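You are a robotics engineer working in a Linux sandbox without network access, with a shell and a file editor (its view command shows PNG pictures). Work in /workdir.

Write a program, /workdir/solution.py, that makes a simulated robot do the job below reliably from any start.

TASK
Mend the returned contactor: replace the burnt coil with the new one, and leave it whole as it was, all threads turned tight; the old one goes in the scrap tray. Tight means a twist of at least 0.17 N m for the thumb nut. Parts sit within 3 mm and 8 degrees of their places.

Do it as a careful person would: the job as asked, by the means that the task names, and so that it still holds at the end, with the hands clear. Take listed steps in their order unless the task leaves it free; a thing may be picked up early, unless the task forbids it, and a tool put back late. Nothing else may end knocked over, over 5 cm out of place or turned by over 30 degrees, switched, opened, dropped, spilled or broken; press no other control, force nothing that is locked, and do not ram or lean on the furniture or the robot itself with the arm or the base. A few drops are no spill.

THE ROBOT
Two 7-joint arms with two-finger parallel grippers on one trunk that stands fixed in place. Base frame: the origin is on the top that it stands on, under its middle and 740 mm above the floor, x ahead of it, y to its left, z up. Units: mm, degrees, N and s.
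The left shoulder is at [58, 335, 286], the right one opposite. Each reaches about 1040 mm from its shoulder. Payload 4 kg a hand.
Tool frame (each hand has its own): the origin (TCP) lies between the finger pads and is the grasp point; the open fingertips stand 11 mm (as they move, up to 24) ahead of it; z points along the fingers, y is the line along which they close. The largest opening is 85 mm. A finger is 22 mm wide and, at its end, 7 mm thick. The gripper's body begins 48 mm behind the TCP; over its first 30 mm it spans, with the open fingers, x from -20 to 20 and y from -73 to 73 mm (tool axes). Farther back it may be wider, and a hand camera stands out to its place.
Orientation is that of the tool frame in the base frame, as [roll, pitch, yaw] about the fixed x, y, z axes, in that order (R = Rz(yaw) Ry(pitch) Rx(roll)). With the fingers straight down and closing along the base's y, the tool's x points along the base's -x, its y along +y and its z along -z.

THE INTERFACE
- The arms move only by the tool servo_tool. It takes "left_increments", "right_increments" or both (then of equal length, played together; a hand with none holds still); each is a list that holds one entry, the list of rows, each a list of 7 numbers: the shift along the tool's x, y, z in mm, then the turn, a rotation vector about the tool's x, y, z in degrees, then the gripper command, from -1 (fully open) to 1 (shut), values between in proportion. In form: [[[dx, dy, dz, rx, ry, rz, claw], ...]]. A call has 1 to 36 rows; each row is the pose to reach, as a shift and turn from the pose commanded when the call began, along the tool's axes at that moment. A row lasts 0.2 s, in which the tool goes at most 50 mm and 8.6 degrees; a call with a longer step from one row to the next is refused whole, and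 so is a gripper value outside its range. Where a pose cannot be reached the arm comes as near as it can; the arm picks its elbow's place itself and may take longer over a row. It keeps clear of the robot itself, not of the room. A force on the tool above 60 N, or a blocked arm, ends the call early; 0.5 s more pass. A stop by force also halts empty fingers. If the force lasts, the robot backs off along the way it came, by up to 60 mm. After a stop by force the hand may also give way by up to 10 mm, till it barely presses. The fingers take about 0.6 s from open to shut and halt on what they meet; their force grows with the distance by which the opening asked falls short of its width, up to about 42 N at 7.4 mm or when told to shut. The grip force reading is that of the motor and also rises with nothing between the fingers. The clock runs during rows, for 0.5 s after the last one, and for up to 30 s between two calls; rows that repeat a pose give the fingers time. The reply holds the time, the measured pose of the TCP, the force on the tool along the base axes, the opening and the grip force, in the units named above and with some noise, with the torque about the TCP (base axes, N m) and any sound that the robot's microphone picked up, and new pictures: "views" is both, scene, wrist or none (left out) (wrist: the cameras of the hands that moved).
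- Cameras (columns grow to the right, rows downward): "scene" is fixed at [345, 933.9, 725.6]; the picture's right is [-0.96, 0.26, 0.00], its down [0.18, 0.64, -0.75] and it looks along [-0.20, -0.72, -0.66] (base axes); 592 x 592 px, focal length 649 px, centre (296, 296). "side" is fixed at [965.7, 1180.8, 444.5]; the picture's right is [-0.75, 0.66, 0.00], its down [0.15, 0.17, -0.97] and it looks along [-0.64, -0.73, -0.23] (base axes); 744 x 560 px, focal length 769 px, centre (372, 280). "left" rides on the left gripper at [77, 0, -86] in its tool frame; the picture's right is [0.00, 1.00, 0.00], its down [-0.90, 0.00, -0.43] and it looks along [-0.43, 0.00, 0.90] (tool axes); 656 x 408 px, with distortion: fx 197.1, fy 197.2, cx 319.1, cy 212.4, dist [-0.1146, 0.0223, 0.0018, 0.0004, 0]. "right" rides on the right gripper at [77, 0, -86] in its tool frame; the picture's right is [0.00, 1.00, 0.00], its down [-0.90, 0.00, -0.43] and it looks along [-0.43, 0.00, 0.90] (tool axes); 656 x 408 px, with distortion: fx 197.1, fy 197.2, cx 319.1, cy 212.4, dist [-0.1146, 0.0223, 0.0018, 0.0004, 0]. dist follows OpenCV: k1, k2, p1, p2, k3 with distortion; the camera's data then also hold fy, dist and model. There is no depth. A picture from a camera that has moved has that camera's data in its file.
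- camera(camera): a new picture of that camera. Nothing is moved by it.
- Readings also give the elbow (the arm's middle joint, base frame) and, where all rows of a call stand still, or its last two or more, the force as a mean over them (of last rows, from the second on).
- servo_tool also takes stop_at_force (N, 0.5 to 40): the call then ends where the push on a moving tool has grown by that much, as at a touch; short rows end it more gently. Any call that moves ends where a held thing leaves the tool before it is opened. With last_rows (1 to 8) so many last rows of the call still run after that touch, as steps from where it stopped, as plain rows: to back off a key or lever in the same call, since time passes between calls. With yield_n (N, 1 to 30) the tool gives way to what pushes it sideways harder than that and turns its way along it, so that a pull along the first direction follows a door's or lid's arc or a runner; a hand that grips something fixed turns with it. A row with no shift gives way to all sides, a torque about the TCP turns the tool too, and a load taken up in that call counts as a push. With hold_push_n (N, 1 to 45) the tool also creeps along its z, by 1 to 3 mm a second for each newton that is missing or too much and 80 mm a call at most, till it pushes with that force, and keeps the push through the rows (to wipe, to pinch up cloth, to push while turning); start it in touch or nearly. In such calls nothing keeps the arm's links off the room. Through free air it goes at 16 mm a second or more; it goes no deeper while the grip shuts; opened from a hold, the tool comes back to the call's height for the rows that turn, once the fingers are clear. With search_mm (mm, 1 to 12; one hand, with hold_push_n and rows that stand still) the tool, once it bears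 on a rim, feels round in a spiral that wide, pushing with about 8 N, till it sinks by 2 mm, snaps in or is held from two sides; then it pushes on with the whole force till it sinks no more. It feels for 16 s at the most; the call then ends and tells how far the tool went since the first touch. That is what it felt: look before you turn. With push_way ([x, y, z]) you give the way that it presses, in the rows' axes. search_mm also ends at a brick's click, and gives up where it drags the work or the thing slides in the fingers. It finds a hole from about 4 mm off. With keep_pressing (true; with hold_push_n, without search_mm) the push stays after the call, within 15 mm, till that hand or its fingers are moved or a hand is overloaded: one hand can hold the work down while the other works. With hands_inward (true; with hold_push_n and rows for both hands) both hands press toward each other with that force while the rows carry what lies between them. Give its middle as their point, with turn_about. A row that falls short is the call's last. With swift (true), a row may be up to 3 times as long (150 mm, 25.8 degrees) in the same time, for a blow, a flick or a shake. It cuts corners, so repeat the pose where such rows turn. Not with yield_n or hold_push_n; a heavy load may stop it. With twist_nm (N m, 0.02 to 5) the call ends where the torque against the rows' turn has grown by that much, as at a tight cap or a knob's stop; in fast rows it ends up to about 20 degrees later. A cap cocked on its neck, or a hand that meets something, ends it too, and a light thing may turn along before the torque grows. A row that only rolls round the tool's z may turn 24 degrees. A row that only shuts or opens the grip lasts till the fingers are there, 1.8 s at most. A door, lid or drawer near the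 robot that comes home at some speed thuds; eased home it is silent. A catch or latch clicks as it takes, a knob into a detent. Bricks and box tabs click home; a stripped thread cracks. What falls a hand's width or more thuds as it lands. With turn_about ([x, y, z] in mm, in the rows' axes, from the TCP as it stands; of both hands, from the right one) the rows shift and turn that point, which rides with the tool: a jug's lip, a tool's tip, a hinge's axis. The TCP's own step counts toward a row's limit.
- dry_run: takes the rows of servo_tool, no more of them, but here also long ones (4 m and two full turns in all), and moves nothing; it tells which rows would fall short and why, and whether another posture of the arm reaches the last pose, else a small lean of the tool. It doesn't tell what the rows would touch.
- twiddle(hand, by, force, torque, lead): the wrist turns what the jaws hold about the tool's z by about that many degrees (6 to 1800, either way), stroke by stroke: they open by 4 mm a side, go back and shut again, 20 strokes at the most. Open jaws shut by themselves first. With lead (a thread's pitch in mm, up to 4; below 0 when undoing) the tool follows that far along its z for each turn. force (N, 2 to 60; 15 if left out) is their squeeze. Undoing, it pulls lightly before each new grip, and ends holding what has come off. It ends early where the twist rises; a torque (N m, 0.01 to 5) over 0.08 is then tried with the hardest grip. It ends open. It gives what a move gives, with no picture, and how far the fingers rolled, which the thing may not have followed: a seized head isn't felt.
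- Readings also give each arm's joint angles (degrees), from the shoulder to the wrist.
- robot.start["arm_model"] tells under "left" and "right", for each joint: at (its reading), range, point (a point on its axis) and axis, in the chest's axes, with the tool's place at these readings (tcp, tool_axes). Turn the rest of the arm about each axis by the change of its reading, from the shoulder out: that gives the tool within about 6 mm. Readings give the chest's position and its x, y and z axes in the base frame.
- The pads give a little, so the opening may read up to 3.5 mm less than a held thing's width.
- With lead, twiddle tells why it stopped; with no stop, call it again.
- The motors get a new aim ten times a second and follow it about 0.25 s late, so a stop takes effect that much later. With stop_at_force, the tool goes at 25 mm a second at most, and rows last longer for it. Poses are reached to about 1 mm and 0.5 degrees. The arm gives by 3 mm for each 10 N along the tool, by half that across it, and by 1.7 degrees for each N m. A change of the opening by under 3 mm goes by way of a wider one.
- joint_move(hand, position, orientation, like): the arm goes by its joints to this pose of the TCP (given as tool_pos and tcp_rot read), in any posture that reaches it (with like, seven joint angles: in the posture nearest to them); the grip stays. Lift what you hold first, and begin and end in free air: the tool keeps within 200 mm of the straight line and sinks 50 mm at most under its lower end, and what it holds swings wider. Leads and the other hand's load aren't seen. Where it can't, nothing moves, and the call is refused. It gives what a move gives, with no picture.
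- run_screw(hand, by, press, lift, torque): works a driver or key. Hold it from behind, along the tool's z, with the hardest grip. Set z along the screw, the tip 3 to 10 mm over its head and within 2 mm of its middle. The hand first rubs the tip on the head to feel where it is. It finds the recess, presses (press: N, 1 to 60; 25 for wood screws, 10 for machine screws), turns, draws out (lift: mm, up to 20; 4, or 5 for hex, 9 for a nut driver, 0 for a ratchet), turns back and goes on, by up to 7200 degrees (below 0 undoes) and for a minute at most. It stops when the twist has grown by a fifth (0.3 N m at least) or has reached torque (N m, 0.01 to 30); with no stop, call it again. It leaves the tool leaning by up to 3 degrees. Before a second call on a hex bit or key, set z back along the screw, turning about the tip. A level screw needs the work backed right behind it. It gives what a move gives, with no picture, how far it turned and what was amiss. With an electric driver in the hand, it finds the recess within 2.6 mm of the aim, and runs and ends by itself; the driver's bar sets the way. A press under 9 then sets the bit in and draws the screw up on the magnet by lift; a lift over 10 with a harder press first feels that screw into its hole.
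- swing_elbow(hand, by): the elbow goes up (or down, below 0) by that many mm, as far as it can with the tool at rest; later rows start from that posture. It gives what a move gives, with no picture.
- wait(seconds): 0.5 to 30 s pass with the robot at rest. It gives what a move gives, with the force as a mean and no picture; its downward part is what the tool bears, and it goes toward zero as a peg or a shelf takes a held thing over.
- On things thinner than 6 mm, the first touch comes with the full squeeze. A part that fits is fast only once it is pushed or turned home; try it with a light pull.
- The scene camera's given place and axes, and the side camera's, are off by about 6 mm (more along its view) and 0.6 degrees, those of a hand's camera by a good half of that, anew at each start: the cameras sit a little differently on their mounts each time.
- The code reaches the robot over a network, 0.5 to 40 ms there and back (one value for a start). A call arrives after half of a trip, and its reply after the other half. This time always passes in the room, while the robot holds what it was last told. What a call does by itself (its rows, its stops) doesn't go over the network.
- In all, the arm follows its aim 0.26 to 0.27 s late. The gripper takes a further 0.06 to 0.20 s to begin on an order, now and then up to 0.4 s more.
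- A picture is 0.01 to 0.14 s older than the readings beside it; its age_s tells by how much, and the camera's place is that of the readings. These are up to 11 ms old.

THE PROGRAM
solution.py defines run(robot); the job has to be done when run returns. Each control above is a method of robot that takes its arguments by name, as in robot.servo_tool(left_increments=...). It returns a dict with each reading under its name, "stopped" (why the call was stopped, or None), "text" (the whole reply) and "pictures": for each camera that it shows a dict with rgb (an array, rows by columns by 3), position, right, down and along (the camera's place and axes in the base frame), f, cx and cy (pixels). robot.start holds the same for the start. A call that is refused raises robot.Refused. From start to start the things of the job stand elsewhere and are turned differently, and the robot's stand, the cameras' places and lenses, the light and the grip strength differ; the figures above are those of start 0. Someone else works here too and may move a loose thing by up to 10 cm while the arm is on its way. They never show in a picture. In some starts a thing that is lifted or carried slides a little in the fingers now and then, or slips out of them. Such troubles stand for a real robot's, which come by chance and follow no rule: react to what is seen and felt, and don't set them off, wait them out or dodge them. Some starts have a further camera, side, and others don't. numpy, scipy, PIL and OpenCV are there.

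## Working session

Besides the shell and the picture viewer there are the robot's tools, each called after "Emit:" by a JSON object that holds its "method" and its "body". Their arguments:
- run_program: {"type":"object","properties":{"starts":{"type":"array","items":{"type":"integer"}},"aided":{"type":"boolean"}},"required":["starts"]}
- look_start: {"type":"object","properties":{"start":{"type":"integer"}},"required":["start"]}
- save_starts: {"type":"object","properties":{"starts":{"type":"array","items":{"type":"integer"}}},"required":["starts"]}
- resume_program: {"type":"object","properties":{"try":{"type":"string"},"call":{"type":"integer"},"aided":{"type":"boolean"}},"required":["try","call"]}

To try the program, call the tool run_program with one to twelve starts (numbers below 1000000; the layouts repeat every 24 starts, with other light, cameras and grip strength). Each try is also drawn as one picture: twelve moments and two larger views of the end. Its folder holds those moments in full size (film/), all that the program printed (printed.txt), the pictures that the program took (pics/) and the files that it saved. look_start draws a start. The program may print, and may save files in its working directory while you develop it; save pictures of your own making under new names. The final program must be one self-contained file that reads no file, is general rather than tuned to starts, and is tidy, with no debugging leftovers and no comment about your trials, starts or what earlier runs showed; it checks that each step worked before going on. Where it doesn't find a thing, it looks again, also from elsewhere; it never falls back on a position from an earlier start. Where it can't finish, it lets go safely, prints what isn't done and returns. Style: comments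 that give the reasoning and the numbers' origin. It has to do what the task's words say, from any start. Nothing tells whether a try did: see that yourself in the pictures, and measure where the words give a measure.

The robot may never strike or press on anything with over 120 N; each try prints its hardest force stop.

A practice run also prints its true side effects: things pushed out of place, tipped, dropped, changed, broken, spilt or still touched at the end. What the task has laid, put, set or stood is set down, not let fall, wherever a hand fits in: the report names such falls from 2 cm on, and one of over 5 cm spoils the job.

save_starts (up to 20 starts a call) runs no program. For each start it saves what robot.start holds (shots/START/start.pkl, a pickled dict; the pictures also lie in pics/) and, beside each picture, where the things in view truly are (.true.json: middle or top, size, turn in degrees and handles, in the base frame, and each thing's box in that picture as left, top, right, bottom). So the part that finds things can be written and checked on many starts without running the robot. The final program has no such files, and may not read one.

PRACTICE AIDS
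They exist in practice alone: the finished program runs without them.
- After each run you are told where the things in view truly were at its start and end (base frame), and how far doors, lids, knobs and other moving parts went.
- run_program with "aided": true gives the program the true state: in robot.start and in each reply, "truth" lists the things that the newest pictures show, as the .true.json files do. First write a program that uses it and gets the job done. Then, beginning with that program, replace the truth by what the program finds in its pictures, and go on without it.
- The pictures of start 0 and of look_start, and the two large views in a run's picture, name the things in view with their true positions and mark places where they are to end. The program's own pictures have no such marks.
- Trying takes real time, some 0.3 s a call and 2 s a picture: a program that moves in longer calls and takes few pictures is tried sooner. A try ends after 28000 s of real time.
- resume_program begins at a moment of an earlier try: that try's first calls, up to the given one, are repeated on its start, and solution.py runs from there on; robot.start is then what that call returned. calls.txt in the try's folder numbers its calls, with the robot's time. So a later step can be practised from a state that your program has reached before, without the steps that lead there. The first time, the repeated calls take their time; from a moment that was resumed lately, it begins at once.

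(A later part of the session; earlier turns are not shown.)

```bash
cd /workdir; ls; wc -l src/*.py; cat build.py
```

```text
__pycache__
ana.py
build.py
devlib.py
dry.pkl
ed.py
explore_full.py
gmap.py
lg.sh
mm.py
mock.py
montage.py
off.py
pics
runs
shots
solution.py
src
src_bak1
src_bak2
start0
sv.py
t1.py
t10.py
t11.py
t12.py
t13.py
t14.py
t15.py
t16.py
t17.py
t18.py
t19.py
t2.py
t3.py
t4.py
t5.py
t6.py
t7.py
t8.py
t9.py
t_overlay.py
vt.py
    88 src/a_head.py
   189 src/b_models.py
   297 src/c_vision.py
   428 src/d_arm.py
   463 src/e_cell.py
   652 src/f_job.py
    21 src/x_dry.py
    30 src/x_play.py
   213 src/z_dev.py
  2381 total
import sys
parts=['a_head','b_models','c_vision','d_arm','e_cell','f_job']
src=''.join(open(f'/workdir/src/{p}.py').read() for p in parts)
if len(sys.argv)>1 and sys.argv[1]=='dev':
    src+='\n\nDEV='+repr(dict(a.split('=',1) for a in sys.argv[2:]))+'\n'+open('/workdir/src/z_dev.py').read()
compile(src,'solution.py','exec')
open('/workdir/solution.py','w').write(src)
print(len(src.splitlines()),'lines')
```

```bash
cd /workdir; cat src/a_head.py src/b_models.py
```

```text
import contextlib
import copy
import functools
import heapq
import itertools
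import re
from collections import namedtuple

import cv2
import numpy as np
from scipy.spatial import ConvexHull
from scipy.spatial.transform import Rotation

# ---------------------------------------------------------------------------
# Geometry. Millimetres and degrees throughout; a pose is a 4x4 matrix.
# ---------------------------------------------------------------------------

X, Y, Z = np.eye(3)


def norm(v):
    return np.linalg.norm(v, axis=-1)


def unit(v):
    v = np.asarray(v, float)
    return v / (norm(v)[..., None] + 1e-12)


def wrap(angle):
    return (angle + 180.0) % 360.0 - 180.0


def angle_between(a, b):
    return np.degrees(np.arccos(np.clip(np.sum(unit(a) * unit(b), axis=-1), -1, 1)))


def bearing(v):
    return np.degrees(np.arctan2(v[..., 1], v[..., 0]))


def rot(vector):
    return cv2.Rodrigues(np.radians(np.asarray(vector, float)))[0]


def rotvec(R):
    return Rotation.from_matrix(R).as_rotvec(degrees=True)


def swing(a, b):
    """The shortest rotation that takes the direction a to b."""
    axis = np.cross(a, b)
    if norm(axis) < 1e-9:
        axis = np.cross(a, X if abs(a[0]) < 0.9 else Y)
    return rot(unit(axis) * angle_between(a, b))


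def frame(place=(0, 0, 0), R=None):
    T = np.eye(4)
    T[:3, 3] = place
    if R is not None:
        T[:3, :3] = R
    return T


def inv(T):
    return frame(-T[:3, :3].T @ T[:3, 3], T[:3, :3].T)


def apply(T, points):
    return np.asarray(points, float) @ T[:3, :3].T + T[:3, 3]


def shifted(T, shift):
    return frame(shift) @ T


def turned(T, vector, about):
    R = rot(vector)
    return frame(about - R @ about, R) @ T


def part_of(T, share):
    return frame(T[:3, 3] * share, rot(rotvec(T[:3, :3]) * share))


def tilt_of(T):
    return angle_between(T[:3, 2], Z)


# ---------------------------------------------------------------------------
# What the things look like: boxes and discs of a few materials.
# ---------------------------------------------------------------------------

# Mean and spread of each material's colour, measured against the bench top:
# log brightness, red minus green, yellow minus blue (see View.colour).
COLOURS = {
    'bench': ((0.02, 0.00, 0.00), (0.17, 0.015, 0.022)),
    'shade': ((-0.45, 0.00, 0.00), (0.30, 0.020, 0.030)),
    'grey': ((-0.08, 0.00, 0.00), (0.28, 0.015, 0.022)),
    'white': ((0.05, 0.01, 0.00), (0.25, 0.020, 0.028)),
    'metal': ((-0.25, 0.00, 0.00), (0.35, 0.018, 0.025)),
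    'print': ((-0.45, 0.00, 0.00), (0.40, 0.030, 0.040)),
    'steel': ((-0.70, -0.02, -0.06), (0.40, 0.022, 0.032)),
    'slate': ((-0.45, -0.03, -0.08), (0.30, 0.018, 0.030)),
    'black': ((-1.35, 0.00, 0.00), (0.40, 0.035, 0.045)),
    'soot': ((-1.40, 0.08, 0.07), (0.35, 0.060, 0.060)),
    'hole': ((-1.10, 0.15, 0.20), (0.50, 0.200, 0.250)),
    'brass': ((-0.20, 0.18, 0.50), (0.40, 0.050, 0.120)),
    'yellow': ((-0.25, 0.12, 0.52), (0.30, 0.050, 0.160)),
    'copper': ((-0.70, 0.45, 0.42), (0.35, 0.150, 0.130)),
    'brown': ((-0.80, 0.27, 0.22), (0.35, 0.090, 0.080)),
    'red': ((-0.70, 0.80, 0.42), (0.42, 0.230, 0.130)),
    'blue': ((-0.50, -0.27, -0.56), (0.22, 0.070, 0.110)),
}
MATERIALS = list(COLOURS)
MEAN, SPREAD = (np.array([COLOURS[m][k] for m in MATERIALS], np.float32) for k in (0, 1))
CORNERS = np.array(list(itertools.product((-1, 1), repeat=3)), float)


def box(material, x, y, z, mirror=''):
    """Ranges are (from, to), or a full width about zero. Mirrored copies by axis name."""
    lo, hi = np.array([(-r / 2, r / 2) if np.isscalar(r) else r for r in (x, y, z)], float).T
    signs = itertools.product(*[(1, -1) if axis in mirror else (1,) for axis in 'xyz'])
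    return [(material, False, (lo + hi) / 2 * s, (hi - lo) / 2) for s in signs]


def disc(material, x, y, diameter, z, mirror=''):
    r = diameter / 2
    return [(material, True, mid, half)
            for _, _, mid, half in box(material, (x - r, x + r), (y - r, y + r), z, mirror)]


class Shape:
    def __init__(self, *groups):
        self.solids = [solid for group in groups for solid in group]
        self.material = np.array([MATERIALS.index(s[0]) for s in self.solids])
        self.round, self.mid, self.half = (np.array([s[k] for s in self.solids]) for k in (1, 2, 3))
        turn = np.radians(np.arange(0, 360, 15))
        rims = np.vstack([np.c_[np.cos(turn), np.sin(turn), np.full(len(turn), z)] for z in (-1, 1)])
        points = np.vstack([mid + half * (rims if is_round else CORNERS)
                            for _, is_round, mid, half in self.solids])
        self.hull = points[ConvexHull(points).vertices]
        self.centre = (points.min(0) + points.max(0)) / 2
        self.size = np.ptp(points, axis=0)
        self.radius = norm(points - self.centre).max()
        self.balance = np.average(self.mid, axis=0, weights=self.half.prod(1))    # about its centre of mass

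    def at(self, place):
        """The solids, moved, to build a larger shape from."""
        return [(m, is_round, mid + place, half) for m, is_round, mid, half in self.solids]

    def cast(self, eye, rays):
        """For each ray: the distance to the surface, the solid, and the axis of the face met."""
        o = (np.asarray(eye).reshape(1, -1, 3) - self.mid[:, None]).astype(np.float32)
        d = np.where(np.abs(rays) < 1e-7, 1e-7, rays).astype(np.float32)
        half = self.half.astype(np.float32)
        near, far = [], []
        for k in range(3):
            middle, width = -o[..., k] / d[:, k], half[:, k, None] / np.abs(d[:, k])
            near.append(middle - width)
            far.append(middle + width)
        for i in np.flatnonzero(self.round):
            a = d[:, 0] ** 2 + d[:, 1] ** 2
            middle = -(o[i, :, 0] * d[:, 0] + o[i, :, 1] * d[:, 1]) / a
            miss = (o[i, :, 0] * d[:, 1] - o[i, :, 1] * d[:, 0]) ** 2 / a
            chord = (half[i, 0] ** 2 - miss) / a
            width = np.sign(chord) * np.sqrt(np.abs(chord))
            near[0][i] = near[1][i] = middle - width
            far[0][i] = far[1][i] = middle + width
        enter = np.maximum(np.maximum(near[0], near[1]), near[2])
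        leave = np.minimum(np.minimum(far[0], far[1]), far[2])
        enter[(enter > leave) | (enter < 0)] = np.inf
        solid, ray = enter.argmin(0), np.arange(len(d))
        return enter[solid, ray], solid, np.argmax([n[solid, ray] for n in near], axis=0)

    def outline(self, eye, spacing):
        """Points on all edges, with their directions and solids. Some will be hidden."""
        parts = []

        def line(i, mid, half):
            n = int(2 * norm(half) / spacing + 0.3)
            t = (2 * np.arange(n) + 1)[:, None] / max(n, 1) - 1
            parts.append(np.c_[mid + 0.9 * t * half, np.tile(unit(half), (n, 1)), np.full(n, i)])

        for i, (_, is_round, mid, half) in enumerate(self.solids):
            facing = np.where(eye > mid, 1.0, -1.0)
            # A printed patch has no thickness to speak of: only its near face counts.
            ends = [(facing[k],) if half[k] < 0.3 else (-1, 1) for k in range(3)]
            if is_round:
                turn = np.linspace(0, 2 * np.pi, max(6, int(2 * np.pi * half[0] / spacing)), endpoint=False)
                out = np.c_[np.cos(turn), np.sin(turn), 0 * turn]
                for end in ends[2]:
                    parts.append(np.c_[mid + (out + end * Z) * half, np.cross(Z, out), np.full(len(out), i)])
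                toward = (eye - mid) * (1, 1, 0)
                aside = np.degrees(np.arccos(min(1.0, half[0] / (norm(toward) + 1e-9))))
                for side in (-1, 1):
                    line(i, mid + half[0] * rot(side * aside * Z) @ unit(toward), half * Z)
            else:
                for k in range(3):
                    for corner in itertools.product(*[(0,) if j == k else ends[j] for j in range(3)]):
                        line(i, mid + half * corner, half * np.eye(3)[k])
        table = np.vstack(parts)
        return table[:, :3], table[:, 3:6], table[:, 6].astype(int)

    def distance(self, points):
        """From points in the shape's frame to its surface; below zero inside."""
        d = np.abs(points[..., None, :] - self.mid)
        gap = d - self.half
        gap[..., self.round, 0] = norm(d[..., self.round, :2]) - self.half[self.round, 0]
        gap[..., self.round, 1] = -np.inf
        return (norm(np.maximum(gap, 0)) + np.minimum(gap.max(-1), 0)).min(-1)


def coil(flange, winding, terminal, *label):
    return Shape(box(flange, 36, 42, (0, 3)), box(winding, 34, 40, (3, 28)), box(flange, 36, 42, (28, 31)),
                 box('hole', 15.2, 15.2, (-0.05, 31.05)), box(terminal, 27, (-24, -20), (20, 30)), *label)


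# Measured in close pictures. Each part's origin is the middle of its underside, x runs along
# the contactor, and -y is its front, where the jig's label asks for the coil's terminals.
JIG = Shape(box('slate', 160, 110, (0, 10)), box('yellow', 84, (-53, -42), (10, 10.4)),
            box('metal', 88, (29, 37.5), (10, 17), 'y'), box('metal', (44.7, 53.5), 56, (10, 17), 'x'))
HOUSING = Shape(box('black', 88, 56, (10, 15)), box('black', (27, 44), 56, (15, 56), 'x'),
                box('black', (27, 40.4), 49, (56, 63), 'x'), disc('metal', 34, 0, 6, (63, 114), 'x'),
                box('yellow', 42, (-27.5, -23), (15, 20)), box('steel', 51.4, 14, (15, 25)),
                box('steel', 13, 14, (25, 45)), box('steel', (19.5, 25.7), 14, (25, 45), 'x'))
NEW_COIL = coil('white', 'copper', 'yellow', box('grey', 27, (-20.2, -20), (5, 20)))
BURNT_COIL = coil('brown', 'soot', 'brown')
ARMATURE = Shape(box('steel', 51.4, 14, (19.5, 27)), box('steel', (19.5, 25.7), 14, (0, 19.5), 'x'),
                 box('steel', 13, 14, (0, 19.5)), disc('print', 0, 0, 24, (6.5, 19.5)),
                 box('red', 17, 45.6, (27, 32)), box('red', 10.2, 39.6, (32, 42.2)))
HEAD = Shape(box('grey', 88, 56, (38, 46)), box('grey', 88, (25, 28), (0, 38), 'y'),
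             box('grey', (41, 44), 50, (0, 38), 'x'), box('shade', 82, 50, (1, 38)),
             box('red', 10, 18, (46, 46.2)), disc('hole', 34, 0, 7.5, (46, 46.05), 'x'),
             box('brass', (15, 29), (27.9, 28.05), (20.5, 34), 'xy'), box('brass', 14, (27.9, 28.05), (20.5, 34), 'y'),
             box('hole', (17.7, 26.3), (28, 28.1), (22, 30), 'xy'), box('hole', 8.6, (28, 28.1), (22, 30), 'y'),
             box('print', 46, (27.9, 28.05), (3, 15), 'y'))
NUT = Shape(disc('brass', 0, 0, 14, (0, 6)), disc('brass', 0, 0, 24.7, (6, 17)),
            disc('hole', 0, 0, 6.4, (-0.05, 17.05)))
TRAY = Shape(box('red', 150, 120, (0, 4)), box('red', 150, (56, 60), (4, 30), 'y'),
             box('red', (71, 75), 112, (4, 30), 'x'))
BOARD = Shape(box('blue', 120, 130, (0, 8)))
# The leaflet leans back on a stand. Its frame lies in the sheet; the patches are its drawings.
LEAFLET = Shape(box('white', 420, (0, 297), (-3, 0)), box('grey', (56, 189), (24, 108), (0, 0.1)),
                disc('brass', 73, 66, 37, (0, 0.2)), disc('brass', 171, 66, 37, (0, 0.2)),
                box('red', (114.5, 129.5), (52, 80), (0, 0.2)), box('black', (-72, 17), (20, 62), (0, 0.1)),
                disc('brass', -54, 119, 21, (0, 0.2)), disc('brass', -6, 101, 21, (0, 0.2)),
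                disc('brass', -120, 127, 23, (0, 0.2)), box('black', (-194, -120), (155, 195), (0, 0.1)))
LEAFLET_PANEL = Shape(LEAFLET.solids[1:5])
LEAFLET_LEAN = rot(62 * X)
LEAFLET_STAND = Shape(box('grey', 420, (70, 200), (0, 125)), box('grey', 420, (135, 200), (125, 250)))
# The pads of the open gripper in the tool frame, as a calibrated hand camera shows them.
PADS = Shape(box('print', (-11.8, 12), (43.5, 49.1), (-26.5, 11.6), 'y'))


def fingertip(opening):
    """How far the fingertips stand ahead of the TCP: they swing on links 57 mm long."""
    return min(24.0, np.sqrt(57.15 ** 2 - (opening / 2 - 5.1) ** 2) - 32.2)


def finger_shape(opening):
    """The gripper as its own camera sees it, a little too large, to tell what it hides."""
    inner, tip = opening / 2, fingertip(opening)
    return Shape(box('black', 25, (inner - 1, inner + 9), (tip - 45, tip + 1.5), 'y'),
                 box('black', 24, (inner + 9, inner + 18), (tip - 45, tip - 4), 'y'),
                 box('black', 42, (0.6 * inner - 2, inner + 40), (-70, tip - 38), 'y'),
                 box('black', 50, 170, (-110, -46)))


class Thing:
    def __init__(self, name, shape, pose=None):
        self.name, self.shape, self.pose = name, shape, pose

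    @property
    def centre(self):
        return apply(self.pose, self.shape.centre)
```

```bash
cd /workdir; cat src/c_vision.py
```

```text
# ---------------------------------------------------------------------------
# Seeing: the models are laid over the pictures and moved till they match.
# ---------------------------------------------------------------------------

def sample(image, uv):
    flat = np.asarray(uv, np.float32).reshape(-1, 2)
    table = np.resize(flat, (len(flat) // 512 + 1, 512, 2))    # remap takes no very long rows
    values = cv2.remap(image, table, None, cv2.INTER_LINEAR, borderMode=cv2.BORDER_REPLICATE)
    return values.reshape(-1, 3)[:len(flat)].reshape(*uv.shape[:-1], 3)


def colour_of(tone):
    """Brightness and two hues of pixels, such that shading changes only the first."""
    r, g, b = np.moveaxis(tone, -1, 0)
    light = (r + g + b) / 3
    return np.stack([np.log(light + 0.08), (r - g) / (light + 0.15), ((r + g) / 2 - b) / (light + 0.15)], -1)


def likelihood(colour, material):
    """Log density of a colour on a material, with long tails for glints and blurred edges."""
    off = np.sum(((colour - MEAN[material]) / SPREAD[material]) ** 2, axis=-1)
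    return -4.5 * np.log1p(off / 6) - np.log(SPREAD[material]).sum(-1)


def evidence(colour, material, behind):
    """How much better a colour fits the material than whatever would be seen without it."""
    ground = np.maximum(likelihood(colour, MATERIALS.index('bench')), likelihood(colour, MATERIALS.index('shade')) - 1)
    ground = np.maximum(ground - np.where(behind == 0, 0, 2), likelihood(colour, behind))
    gain = likelihood(colour, material) - np.maximum(ground, 0)
    # A pale part on the pale bench tells nothing either way, so a small loss counts as none.
    return np.clip(gain - np.clip(gain, -1.5, 0), -3, 3) / 3


class Camera:
    """The correction to a camera's given place, in its own axes, and how well that is known."""

    def __init__(self):
        self.mount = np.eye(4)
        self.stiffness = np.diag(1 / np.square((3, 3, 6, 0.35, 0.35, 0.35)))    # the stated errors


class View:
    def __init__(self, picture, camera, near=()):
        self.camera, self.near = camera, list(near)
        u, _, vt = np.linalg.svd(np.column_stack([picture['right'], picture['down'], picture['along']]))
        self.given = frame(picture['position'], u @ vt)
        self.focal = np.array([picture['f'], picture.get('fy', picture['f'])])
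        self.middle = np.array([picture['cx'], picture['cy']]) - 0.5
        self.dist = np.array(picture.get('dist', np.zeros(5)), float)
        rgb = np.asarray(picture['rgb'], np.float32)
        # Most of the brighter half of a picture is bench: that sets white balance and exposure.
        pixels = rgb[::6, ::6].reshape(-1, 3)
        light = pixels.min(1)
        self.tone = rgb / np.maximum(np.median(pixels[light >= np.median(light)], axis=0), 1)

    @property
    def pose(self):
        return self.given @ self.camera.mount

    @property
    def eye(self):
        return self.pose[:3, 3]

    def project(self, points):
        """Pixel coordinates, and whether they lie in the picture."""
        local = apply(inv(self.pose), points)
        x, y = np.moveaxis(local[..., :2] / np.maximum(local[..., 2:], 1), -1, 0)
        k1, k2, p1, p2, k3 = self.dist
        r2 = np.minimum(x * x + y * y, 9)
        radial = 1 + r2 * (k1 + r2 * (k2 + r2 * k3))
        uv = self.middle + self.focal * np.stack([x * radial + 2 * p1 * x * y + p2 * (r2 + 2 * x * x),
                                                  y * radial + 2 * p2 * x * y + p1 * (r2 + 2 * y * y)], -1)
        inside = (uv > 2).all(-1) & (uv < np.array(self.tone.shape[1::-1]) - 3).all(-1)
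        return uv, inside & (local[..., 2] > 20) & (r2 < 4)

    def pixel(self, point):
        """The width of a pixel at that point, in mm."""
        return norm(point - self.eye) / self.focal[0]

    def grid(self, centre, step, count):
        """A square of points around centre, facing the camera, and its two directions."""
        across = swing(Z, unit(centre - self.eye))[:, :2].T
        ticks = np.arange(-count, count + 1) * step
        return centre + np.stack(np.meshgrid(ticks, ticks), -1) @ across, across

    def trace(self, things, points):
        """What is seen toward the points: distance, index of the thing, material, face number.

        The robot's own parts count as things past the end of the list."""
        rays = unit(points.reshape(-1, 3) - self.eye)
        depth = np.full(len(rays), np.inf)
        owner, material, face = np.full(len(rays), -1), np.zeros(len(rays), int), np.zeros(len(rays))
        for index, thing in enumerate([*things, *self.near]):
            shape, toward = thing.shape, thing.centre - self.eye
            some = np.flatnonzero(rays @ toward > np.sqrt(max(0, toward @ toward - shape.radius ** 2)) - 1)
            if not len(some):
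                continue
            eye, local = apply(inv(thing.pose), self.eye), rays[some] @ thing.pose[:3, :3]
            far, solid, axis = shape.cast(eye, local)
            nearer = far < depth[some]
            some, far, solid, axis, local = some[nearer], far[nearer], solid[nearer], axis[nearer], local[nearer]
            level = (eye + local * far[:, None])[np.arange(len(far)), axis]
            level = np.where(shape.round[solid] & (axis < 2), solid, level)
            depth[some], owner[some], material[some] = far, index, shape.material[solid]
            face[some] = 1e5 * (index + 1) + 1e3 * (4 * material[some] + axis) + level
        return [a.reshape(points.shape[:-1]) for a in (depth, owner, material, face)]


def match_edges(view, thing, others, reach):
    """Looks for each visible edge of the model within reach pixels of where it should be.

    Returns the points, the directions across the edges, the offsets found along these (mm),
    the width of a pixel there, and how clear each edge was (0 to 1)."""
    spacing = max(3 * view.pixel(thing.centre), thing.shape.radius / 16)
    points, along, _ = thing.shape.outline(apply(inv(thing.pose), view.eye), spacing)
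    points, along = apply(thing.pose, points), along @ thing.pose[:3, :3].T
    across = np.cross(unit(points - view.eye), along)
    keep = view.project(points)[1] & (norm(across) > 0.3)
    points, along, across = points[keep], along[keep], unit(across[keep])
    pixel = view.pixel(points)
    aside = across * pixel[:, None]
    depth, owner, material, face = view.trace([thing, *others], points + np.multiply.outer([-0.7, 0, 0.7], aside))
    keep = ((depth[1] > norm(points - view.eye) - 0.8) & (np.abs(face[0] - face[2]) > 0.5)
            & (owner == 0).any(0) & (owner <= len(others)).all(0))
    points, along, across, pixel, aside = (a[keep] for a in (points, along, across, pixel, aside))
    material = material[:, keep]

    # The profile across each edge, in half pixels, averaged over three pixels along it.
    offsets = np.arange(-2 * reach - 3, 2 * reach + 4) / 2
    uv = view.project(points)[0]
    step, slide = view.project(points + aside)[0] - uv, unit(view.project(points + 0.1 * along)[0] - uv)
    line = uv[:, None] + offsets[:, None] * step[:, None]
    profile = np.mean([sample(view.tone, line + s * slide[:, None]) for s in (-1, 0, 1)], axis=0)
    slope = norm(profile[:, 4:] + profile[:, 3:-1] - profile[:, 1:-3] - profile[:, :-4]) / 2
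    before, peak, after = slope[:, :-2], slope[:, 1:-1], slope[:, 2:]
    contrast = peak / (profile[:, 3:-3].mean(-1) + 0.2)
    clear = contrast ** 2 / (contrast ** 2 + 0.1 ** 2) * ((peak >= before) & (peak > after))
    colour = colour_of(profile)
    sides = likelihood(colour[:, :-6], material[0][:, None]) + likelihood(colour[:, 6:], material[2][:, None])
    merit = (np.log(clear + 1e-3) + 0.5 * np.log(contrast + 1e-3) + 0.15 * sides
             - (offsets[3:-3] / reach) ** 2)
    best = np.arange(len(points)), merit.argmax(1)
    bend = np.minimum(before[best] - 2 * peak[best] + after[best], -1e-6)
    found = offsets[3:-3][best[1]] + np.clip((before[best] - after[best]) / bend, -1, 1) / 4
    return points, across, found * pixel, pixel, clear[best]


# How far a pose may be off (mm and degrees), by the way a thing is supported.
LEVEL = (10, 10, 0.01, 0.01, 0.01, 10)
FREE = (6, 6, 6, 8, 8, 8)
PINCHED = (0.3, 0.3, 4, 0.4, 0.4, 0.4)    # between the pads, its weight may make it slide down
SWUNG = (3, 3, 4, 6, 6, 1)                # and it may turn about the line between them
FIXED = (0.01,) * 6


def fit(thing, views, others, spread, reaches=(6, 4, 3, 2, 2), calibrate=0.0):
    """Moves the thing till its edges lie on those in the pictures (Gauss-Newton).

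    With calibrate, the camera's place on its mount is solved for as well. Its value is the share
    of the knowledge gained that is kept, as errors of the model do not average out."""
    camera = views[0].camera
    stiffness, total = np.zeros((12, 12)), np.zeros(12)
    stiffness[:6, :6] = np.diag(1 / np.square(spread))
    stiffness[6:, 6:] = camera.stiffness if calibrate else 1e9 * np.eye(6)
    for reach in reaches:
        table = []
        for view in views:
            points, across, found, pixel, clear = match_edges(view, thing, others, reach)
            by_thing = np.c_[across, np.radians(np.cross(points - thing.centre, across))]
            by_camera = -np.c_[across, np.radians(np.cross(points - view.eye, across))] @ np.kron(np.eye(2), view.pose[:3, :3])
            table.append(np.c_[np.c_[by_thing, by_camera, found] / pixel[:, None], clear])
        rows, offsets, weights = np.split(np.vstack(table), [12, 13], axis=1)
        step = np.zeros(12)
        for width in reach * np.array([1, 0.6, 0.4, 0.3, 0.25]):
            weighted = (rows * weights / (1 + ((offsets - rows @ step[:, None]) / width) ** 2)).T
            normal = weighted @ rows + stiffness
            step = np.linalg.solve(normal, weighted @ offsets[:, 0] - stiffness @ total)
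        total += step
        thing.pose = shifted(turned(thing.pose, step[3:6], thing.centre), step[:3])
        if calibrate:
            camera.mount = camera.mount @ frame(step[6:9], rot(step[9:]))
    if calibrate:
        camera.stiffness += calibrate * (np.linalg.inv(np.linalg.inv(normal)[6:, 6:]) - camera.stiffness)


def agreement(thing, views, others):
    """The share of the model's edges that the pictures show, and the mean evidence of its colours."""
    edges, colours = [np.zeros(10)], [np.zeros(10)]    # a thing hardly in view is not well seen
    for view in views:
        _, _, found, pixel, clear = match_edges(view, thing, others, 2)
        edges.append(clear * np.exp(-0.5 * (found / pixel / 0.8) ** 2))
        points, _ = view.grid(thing.centre, thing.shape.radius / 18, 20)
        uv, inside = view.project(points)
        _, owner, material, _ = view.trace([thing, *others], points)
        shown = inside & (owner == 0)
        if shown.any():
            behind = view.trace(others, points[shown])[2]
            colours.append(evidence(colour_of(sample(view.tone, uv[shown])), material[shown], behind))
    return np.concatenate(edges).mean(), np.concatenate(colours).mean()


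def grain(image):
    """The direction of the edges in a small picture, as a doubled angle times their clearness."""
    gx, gy = (cv2.Sobel(image, cv2.CV_32F, *d) / 4 for d in ((1, 0), (0, 1)))
    xx, yy, xy = ((a * b).sum(-1) for a, b in ((gx, gx), (gy, gy), (gx, gy)))
    floor = (0.15 * (image.mean(-1) + 0.2)) ** 2
    return cv2.GaussianBlur(np.stack([xx - yy, 2 * xy], -1) / (xx + yy + floor)[..., None], (0, 0), 0.7)


def smoothed(view, centre, step):
    return cv2.GaussianBlur(view.tone, (0, 0), max(0.3, 0.4 * step / view.pixel(centre)))


def template_scores(shape, attitudes, view, others, centre, step, size, margin):
    """Slides a small drawing of the shape in each attitude over the picture around centre."""
    points, across = view.grid(centre, step, size + margin)
    uv, inside = view.project(points)
    depth, owner, behind, _ = view.trace(others, points)
    shown = inside & (depth > norm(centre - view.eye) - 0.5 * shape.radius) & (owner < len(others))
    tone = sample(smoothed(view, centre, step), uv)
    materials = np.unique(shape.material)
    layers = np.dstack([*(evidence(colour_of(tone), m, behind) for m in materials), grain(tone)]) * shown[..., None]
    side = 2 * size + 1
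    patches = np.lib.stride_tricks.sliding_window_view(layers.astype(np.float32), (side, side), (0, 1))
    patches = patches.reshape((2 * margin + 1) ** 2, -1)

    rays = unit(view.grid(centre, step, size)[0].reshape(-1, 3) - view.eye)
    paint = np.random.default_rng(0).random((3 * len(MATERIALS) + 1, 3), np.float32)
    drawings = []
    for R in attitudes:
        far, solid, axis = shape.cast((view.eye - centre) @ R + shape.centre, rays @ R)
        material = np.where(np.isfinite(far), shape.material[solid], -1).reshape(side, side)
        edges = grain(paint[np.where(material < 0, -1, 3 * material + axis.reshape(side, side))])
        # Edges are scaled so that a busy drawing has no advantage over a plain one.
        edges *= 2 * size / (np.sqrt((edges ** 2).sum()) + 1e-6)
        drawings.append(np.concatenate([material == materials[:, None, None], np.moveaxis(edges, -1, 0)]).ravel())
    return (patches @ np.array(drawings, np.float32).T).reshape(2 * margin + 1, 2 * margin + 1, -1), across


def propose(shape, attitudes, views, others, centre, radius, supports, count):
    """The best few poses of a shape that rests at one of the heights in supports near centre."""
    size = 15
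    step = shape.radius / (size - 1)
    ticks = np.arange(-radius, radius + 1, step)
    drops = np.array([-((shape.hull - shape.centre) @ R[2]).min() for R in attitudes])
    places = np.array(list(itertools.product(centre[0] + ticks, centre[1] + ticks, supports)))
    places = places[:, None] + drops[:, None] * Z
    centre = places.mean((0, 1))
    margin = min(22, int(np.abs(places - centre).max() / step) + 2)
    total = np.zeros(places.shape[:2])
    for view in views:
        if view.project(centre)[1]:
            scores, across = template_scores(shape, attitudes, view, others, centre, step, size, margin)
            rays, toward = places - view.eye, centre - view.eye
            on_grid = (rays * (toward @ toward / (rays @ toward))[..., None] - toward) @ across.T
            cell = np.clip(np.rint(on_grid / step).astype(int) + margin, 0, 2 * margin)
            total += scores[cell[..., 1], cell[..., 0], np.arange(len(attitudes))]
    poses = []
    for a in np.argsort(-total.max(0)):
        R, place = attitudes[a], places[total[:, a].argmax(), a]
        pose = frame(place - R @ shape.centre, R)
        if len(poses) < count and all(norm(rotvec(R.T @ p[:3, :3])) > 25 for p in poses):
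            poses.append(pose)
    return poses, total.max() / size ** 2


def seeds(telltales, size, height, views, others, centre, radius):
    """Places where unexplained patches of the telltale colours show, the strongest first."""
    step = max(4.0, size / 6)
    ticks = np.arange(-radius, radius + 1, step)
    points = np.stack([*np.meshgrid(centre[0] + ticks, centre[1] + ticks), np.full((len(ticks),) * 2, height)], -1)
    votes, voters = 0, 1
    for view in views:
        uv, inside = view.project(points)
        _, owner, behind, _ = view.trace(others, points)
        colour = colour_of(sample(view.tone, uv))
        # What belongs to a known thing is no news, and neither is the blur along its rim.
        signs = [weight * evidence(colour, MATERIALS.index(m), 0) * ~grown(behind == MATERIALS.index(m), 2)
                 for m, weight in telltales.items()]
        busy = np.isin(owner, [i for i, t in enumerate(others) if t.shape in (LEAFLET, LEAFLET_STAND)]) | (owner >= len(others))
        shown = inside & ~grown(busy, 2)
        sign = np.maximum(np.max(signs, axis=0), 0) * shown
        # A patch much larger than the thing is something else.
        patch = cv2.GaussianBlur(sign, (0, 0), 0.35 * size / step) - cv2.GaussianBlur(sign, (0, 0), 1.2 * size / step)
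        # Things beyond the bench show at another place in each picture, so no one picture counts for much.
        patch = np.maximum(patch, 0)
        votes, voters = votes + patch / (patch + 0.05), voters + cv2.GaussianBlur(1.0 * shown, (0, 0), 2)
    strength = votes / voters
    window = np.ones((int(2 * size / step) | 1,) * 2)
    peaks = (strength >= cv2.dilate(strength, window)) & (strength > 0.04)
    return points[peaks][np.argsort(-strength[peaks])]


def grown(mask, cells):
    return cv2.dilate(mask.astype(np.uint8), np.ones((2 * cells + 1,) * 2)).astype(bool)
```

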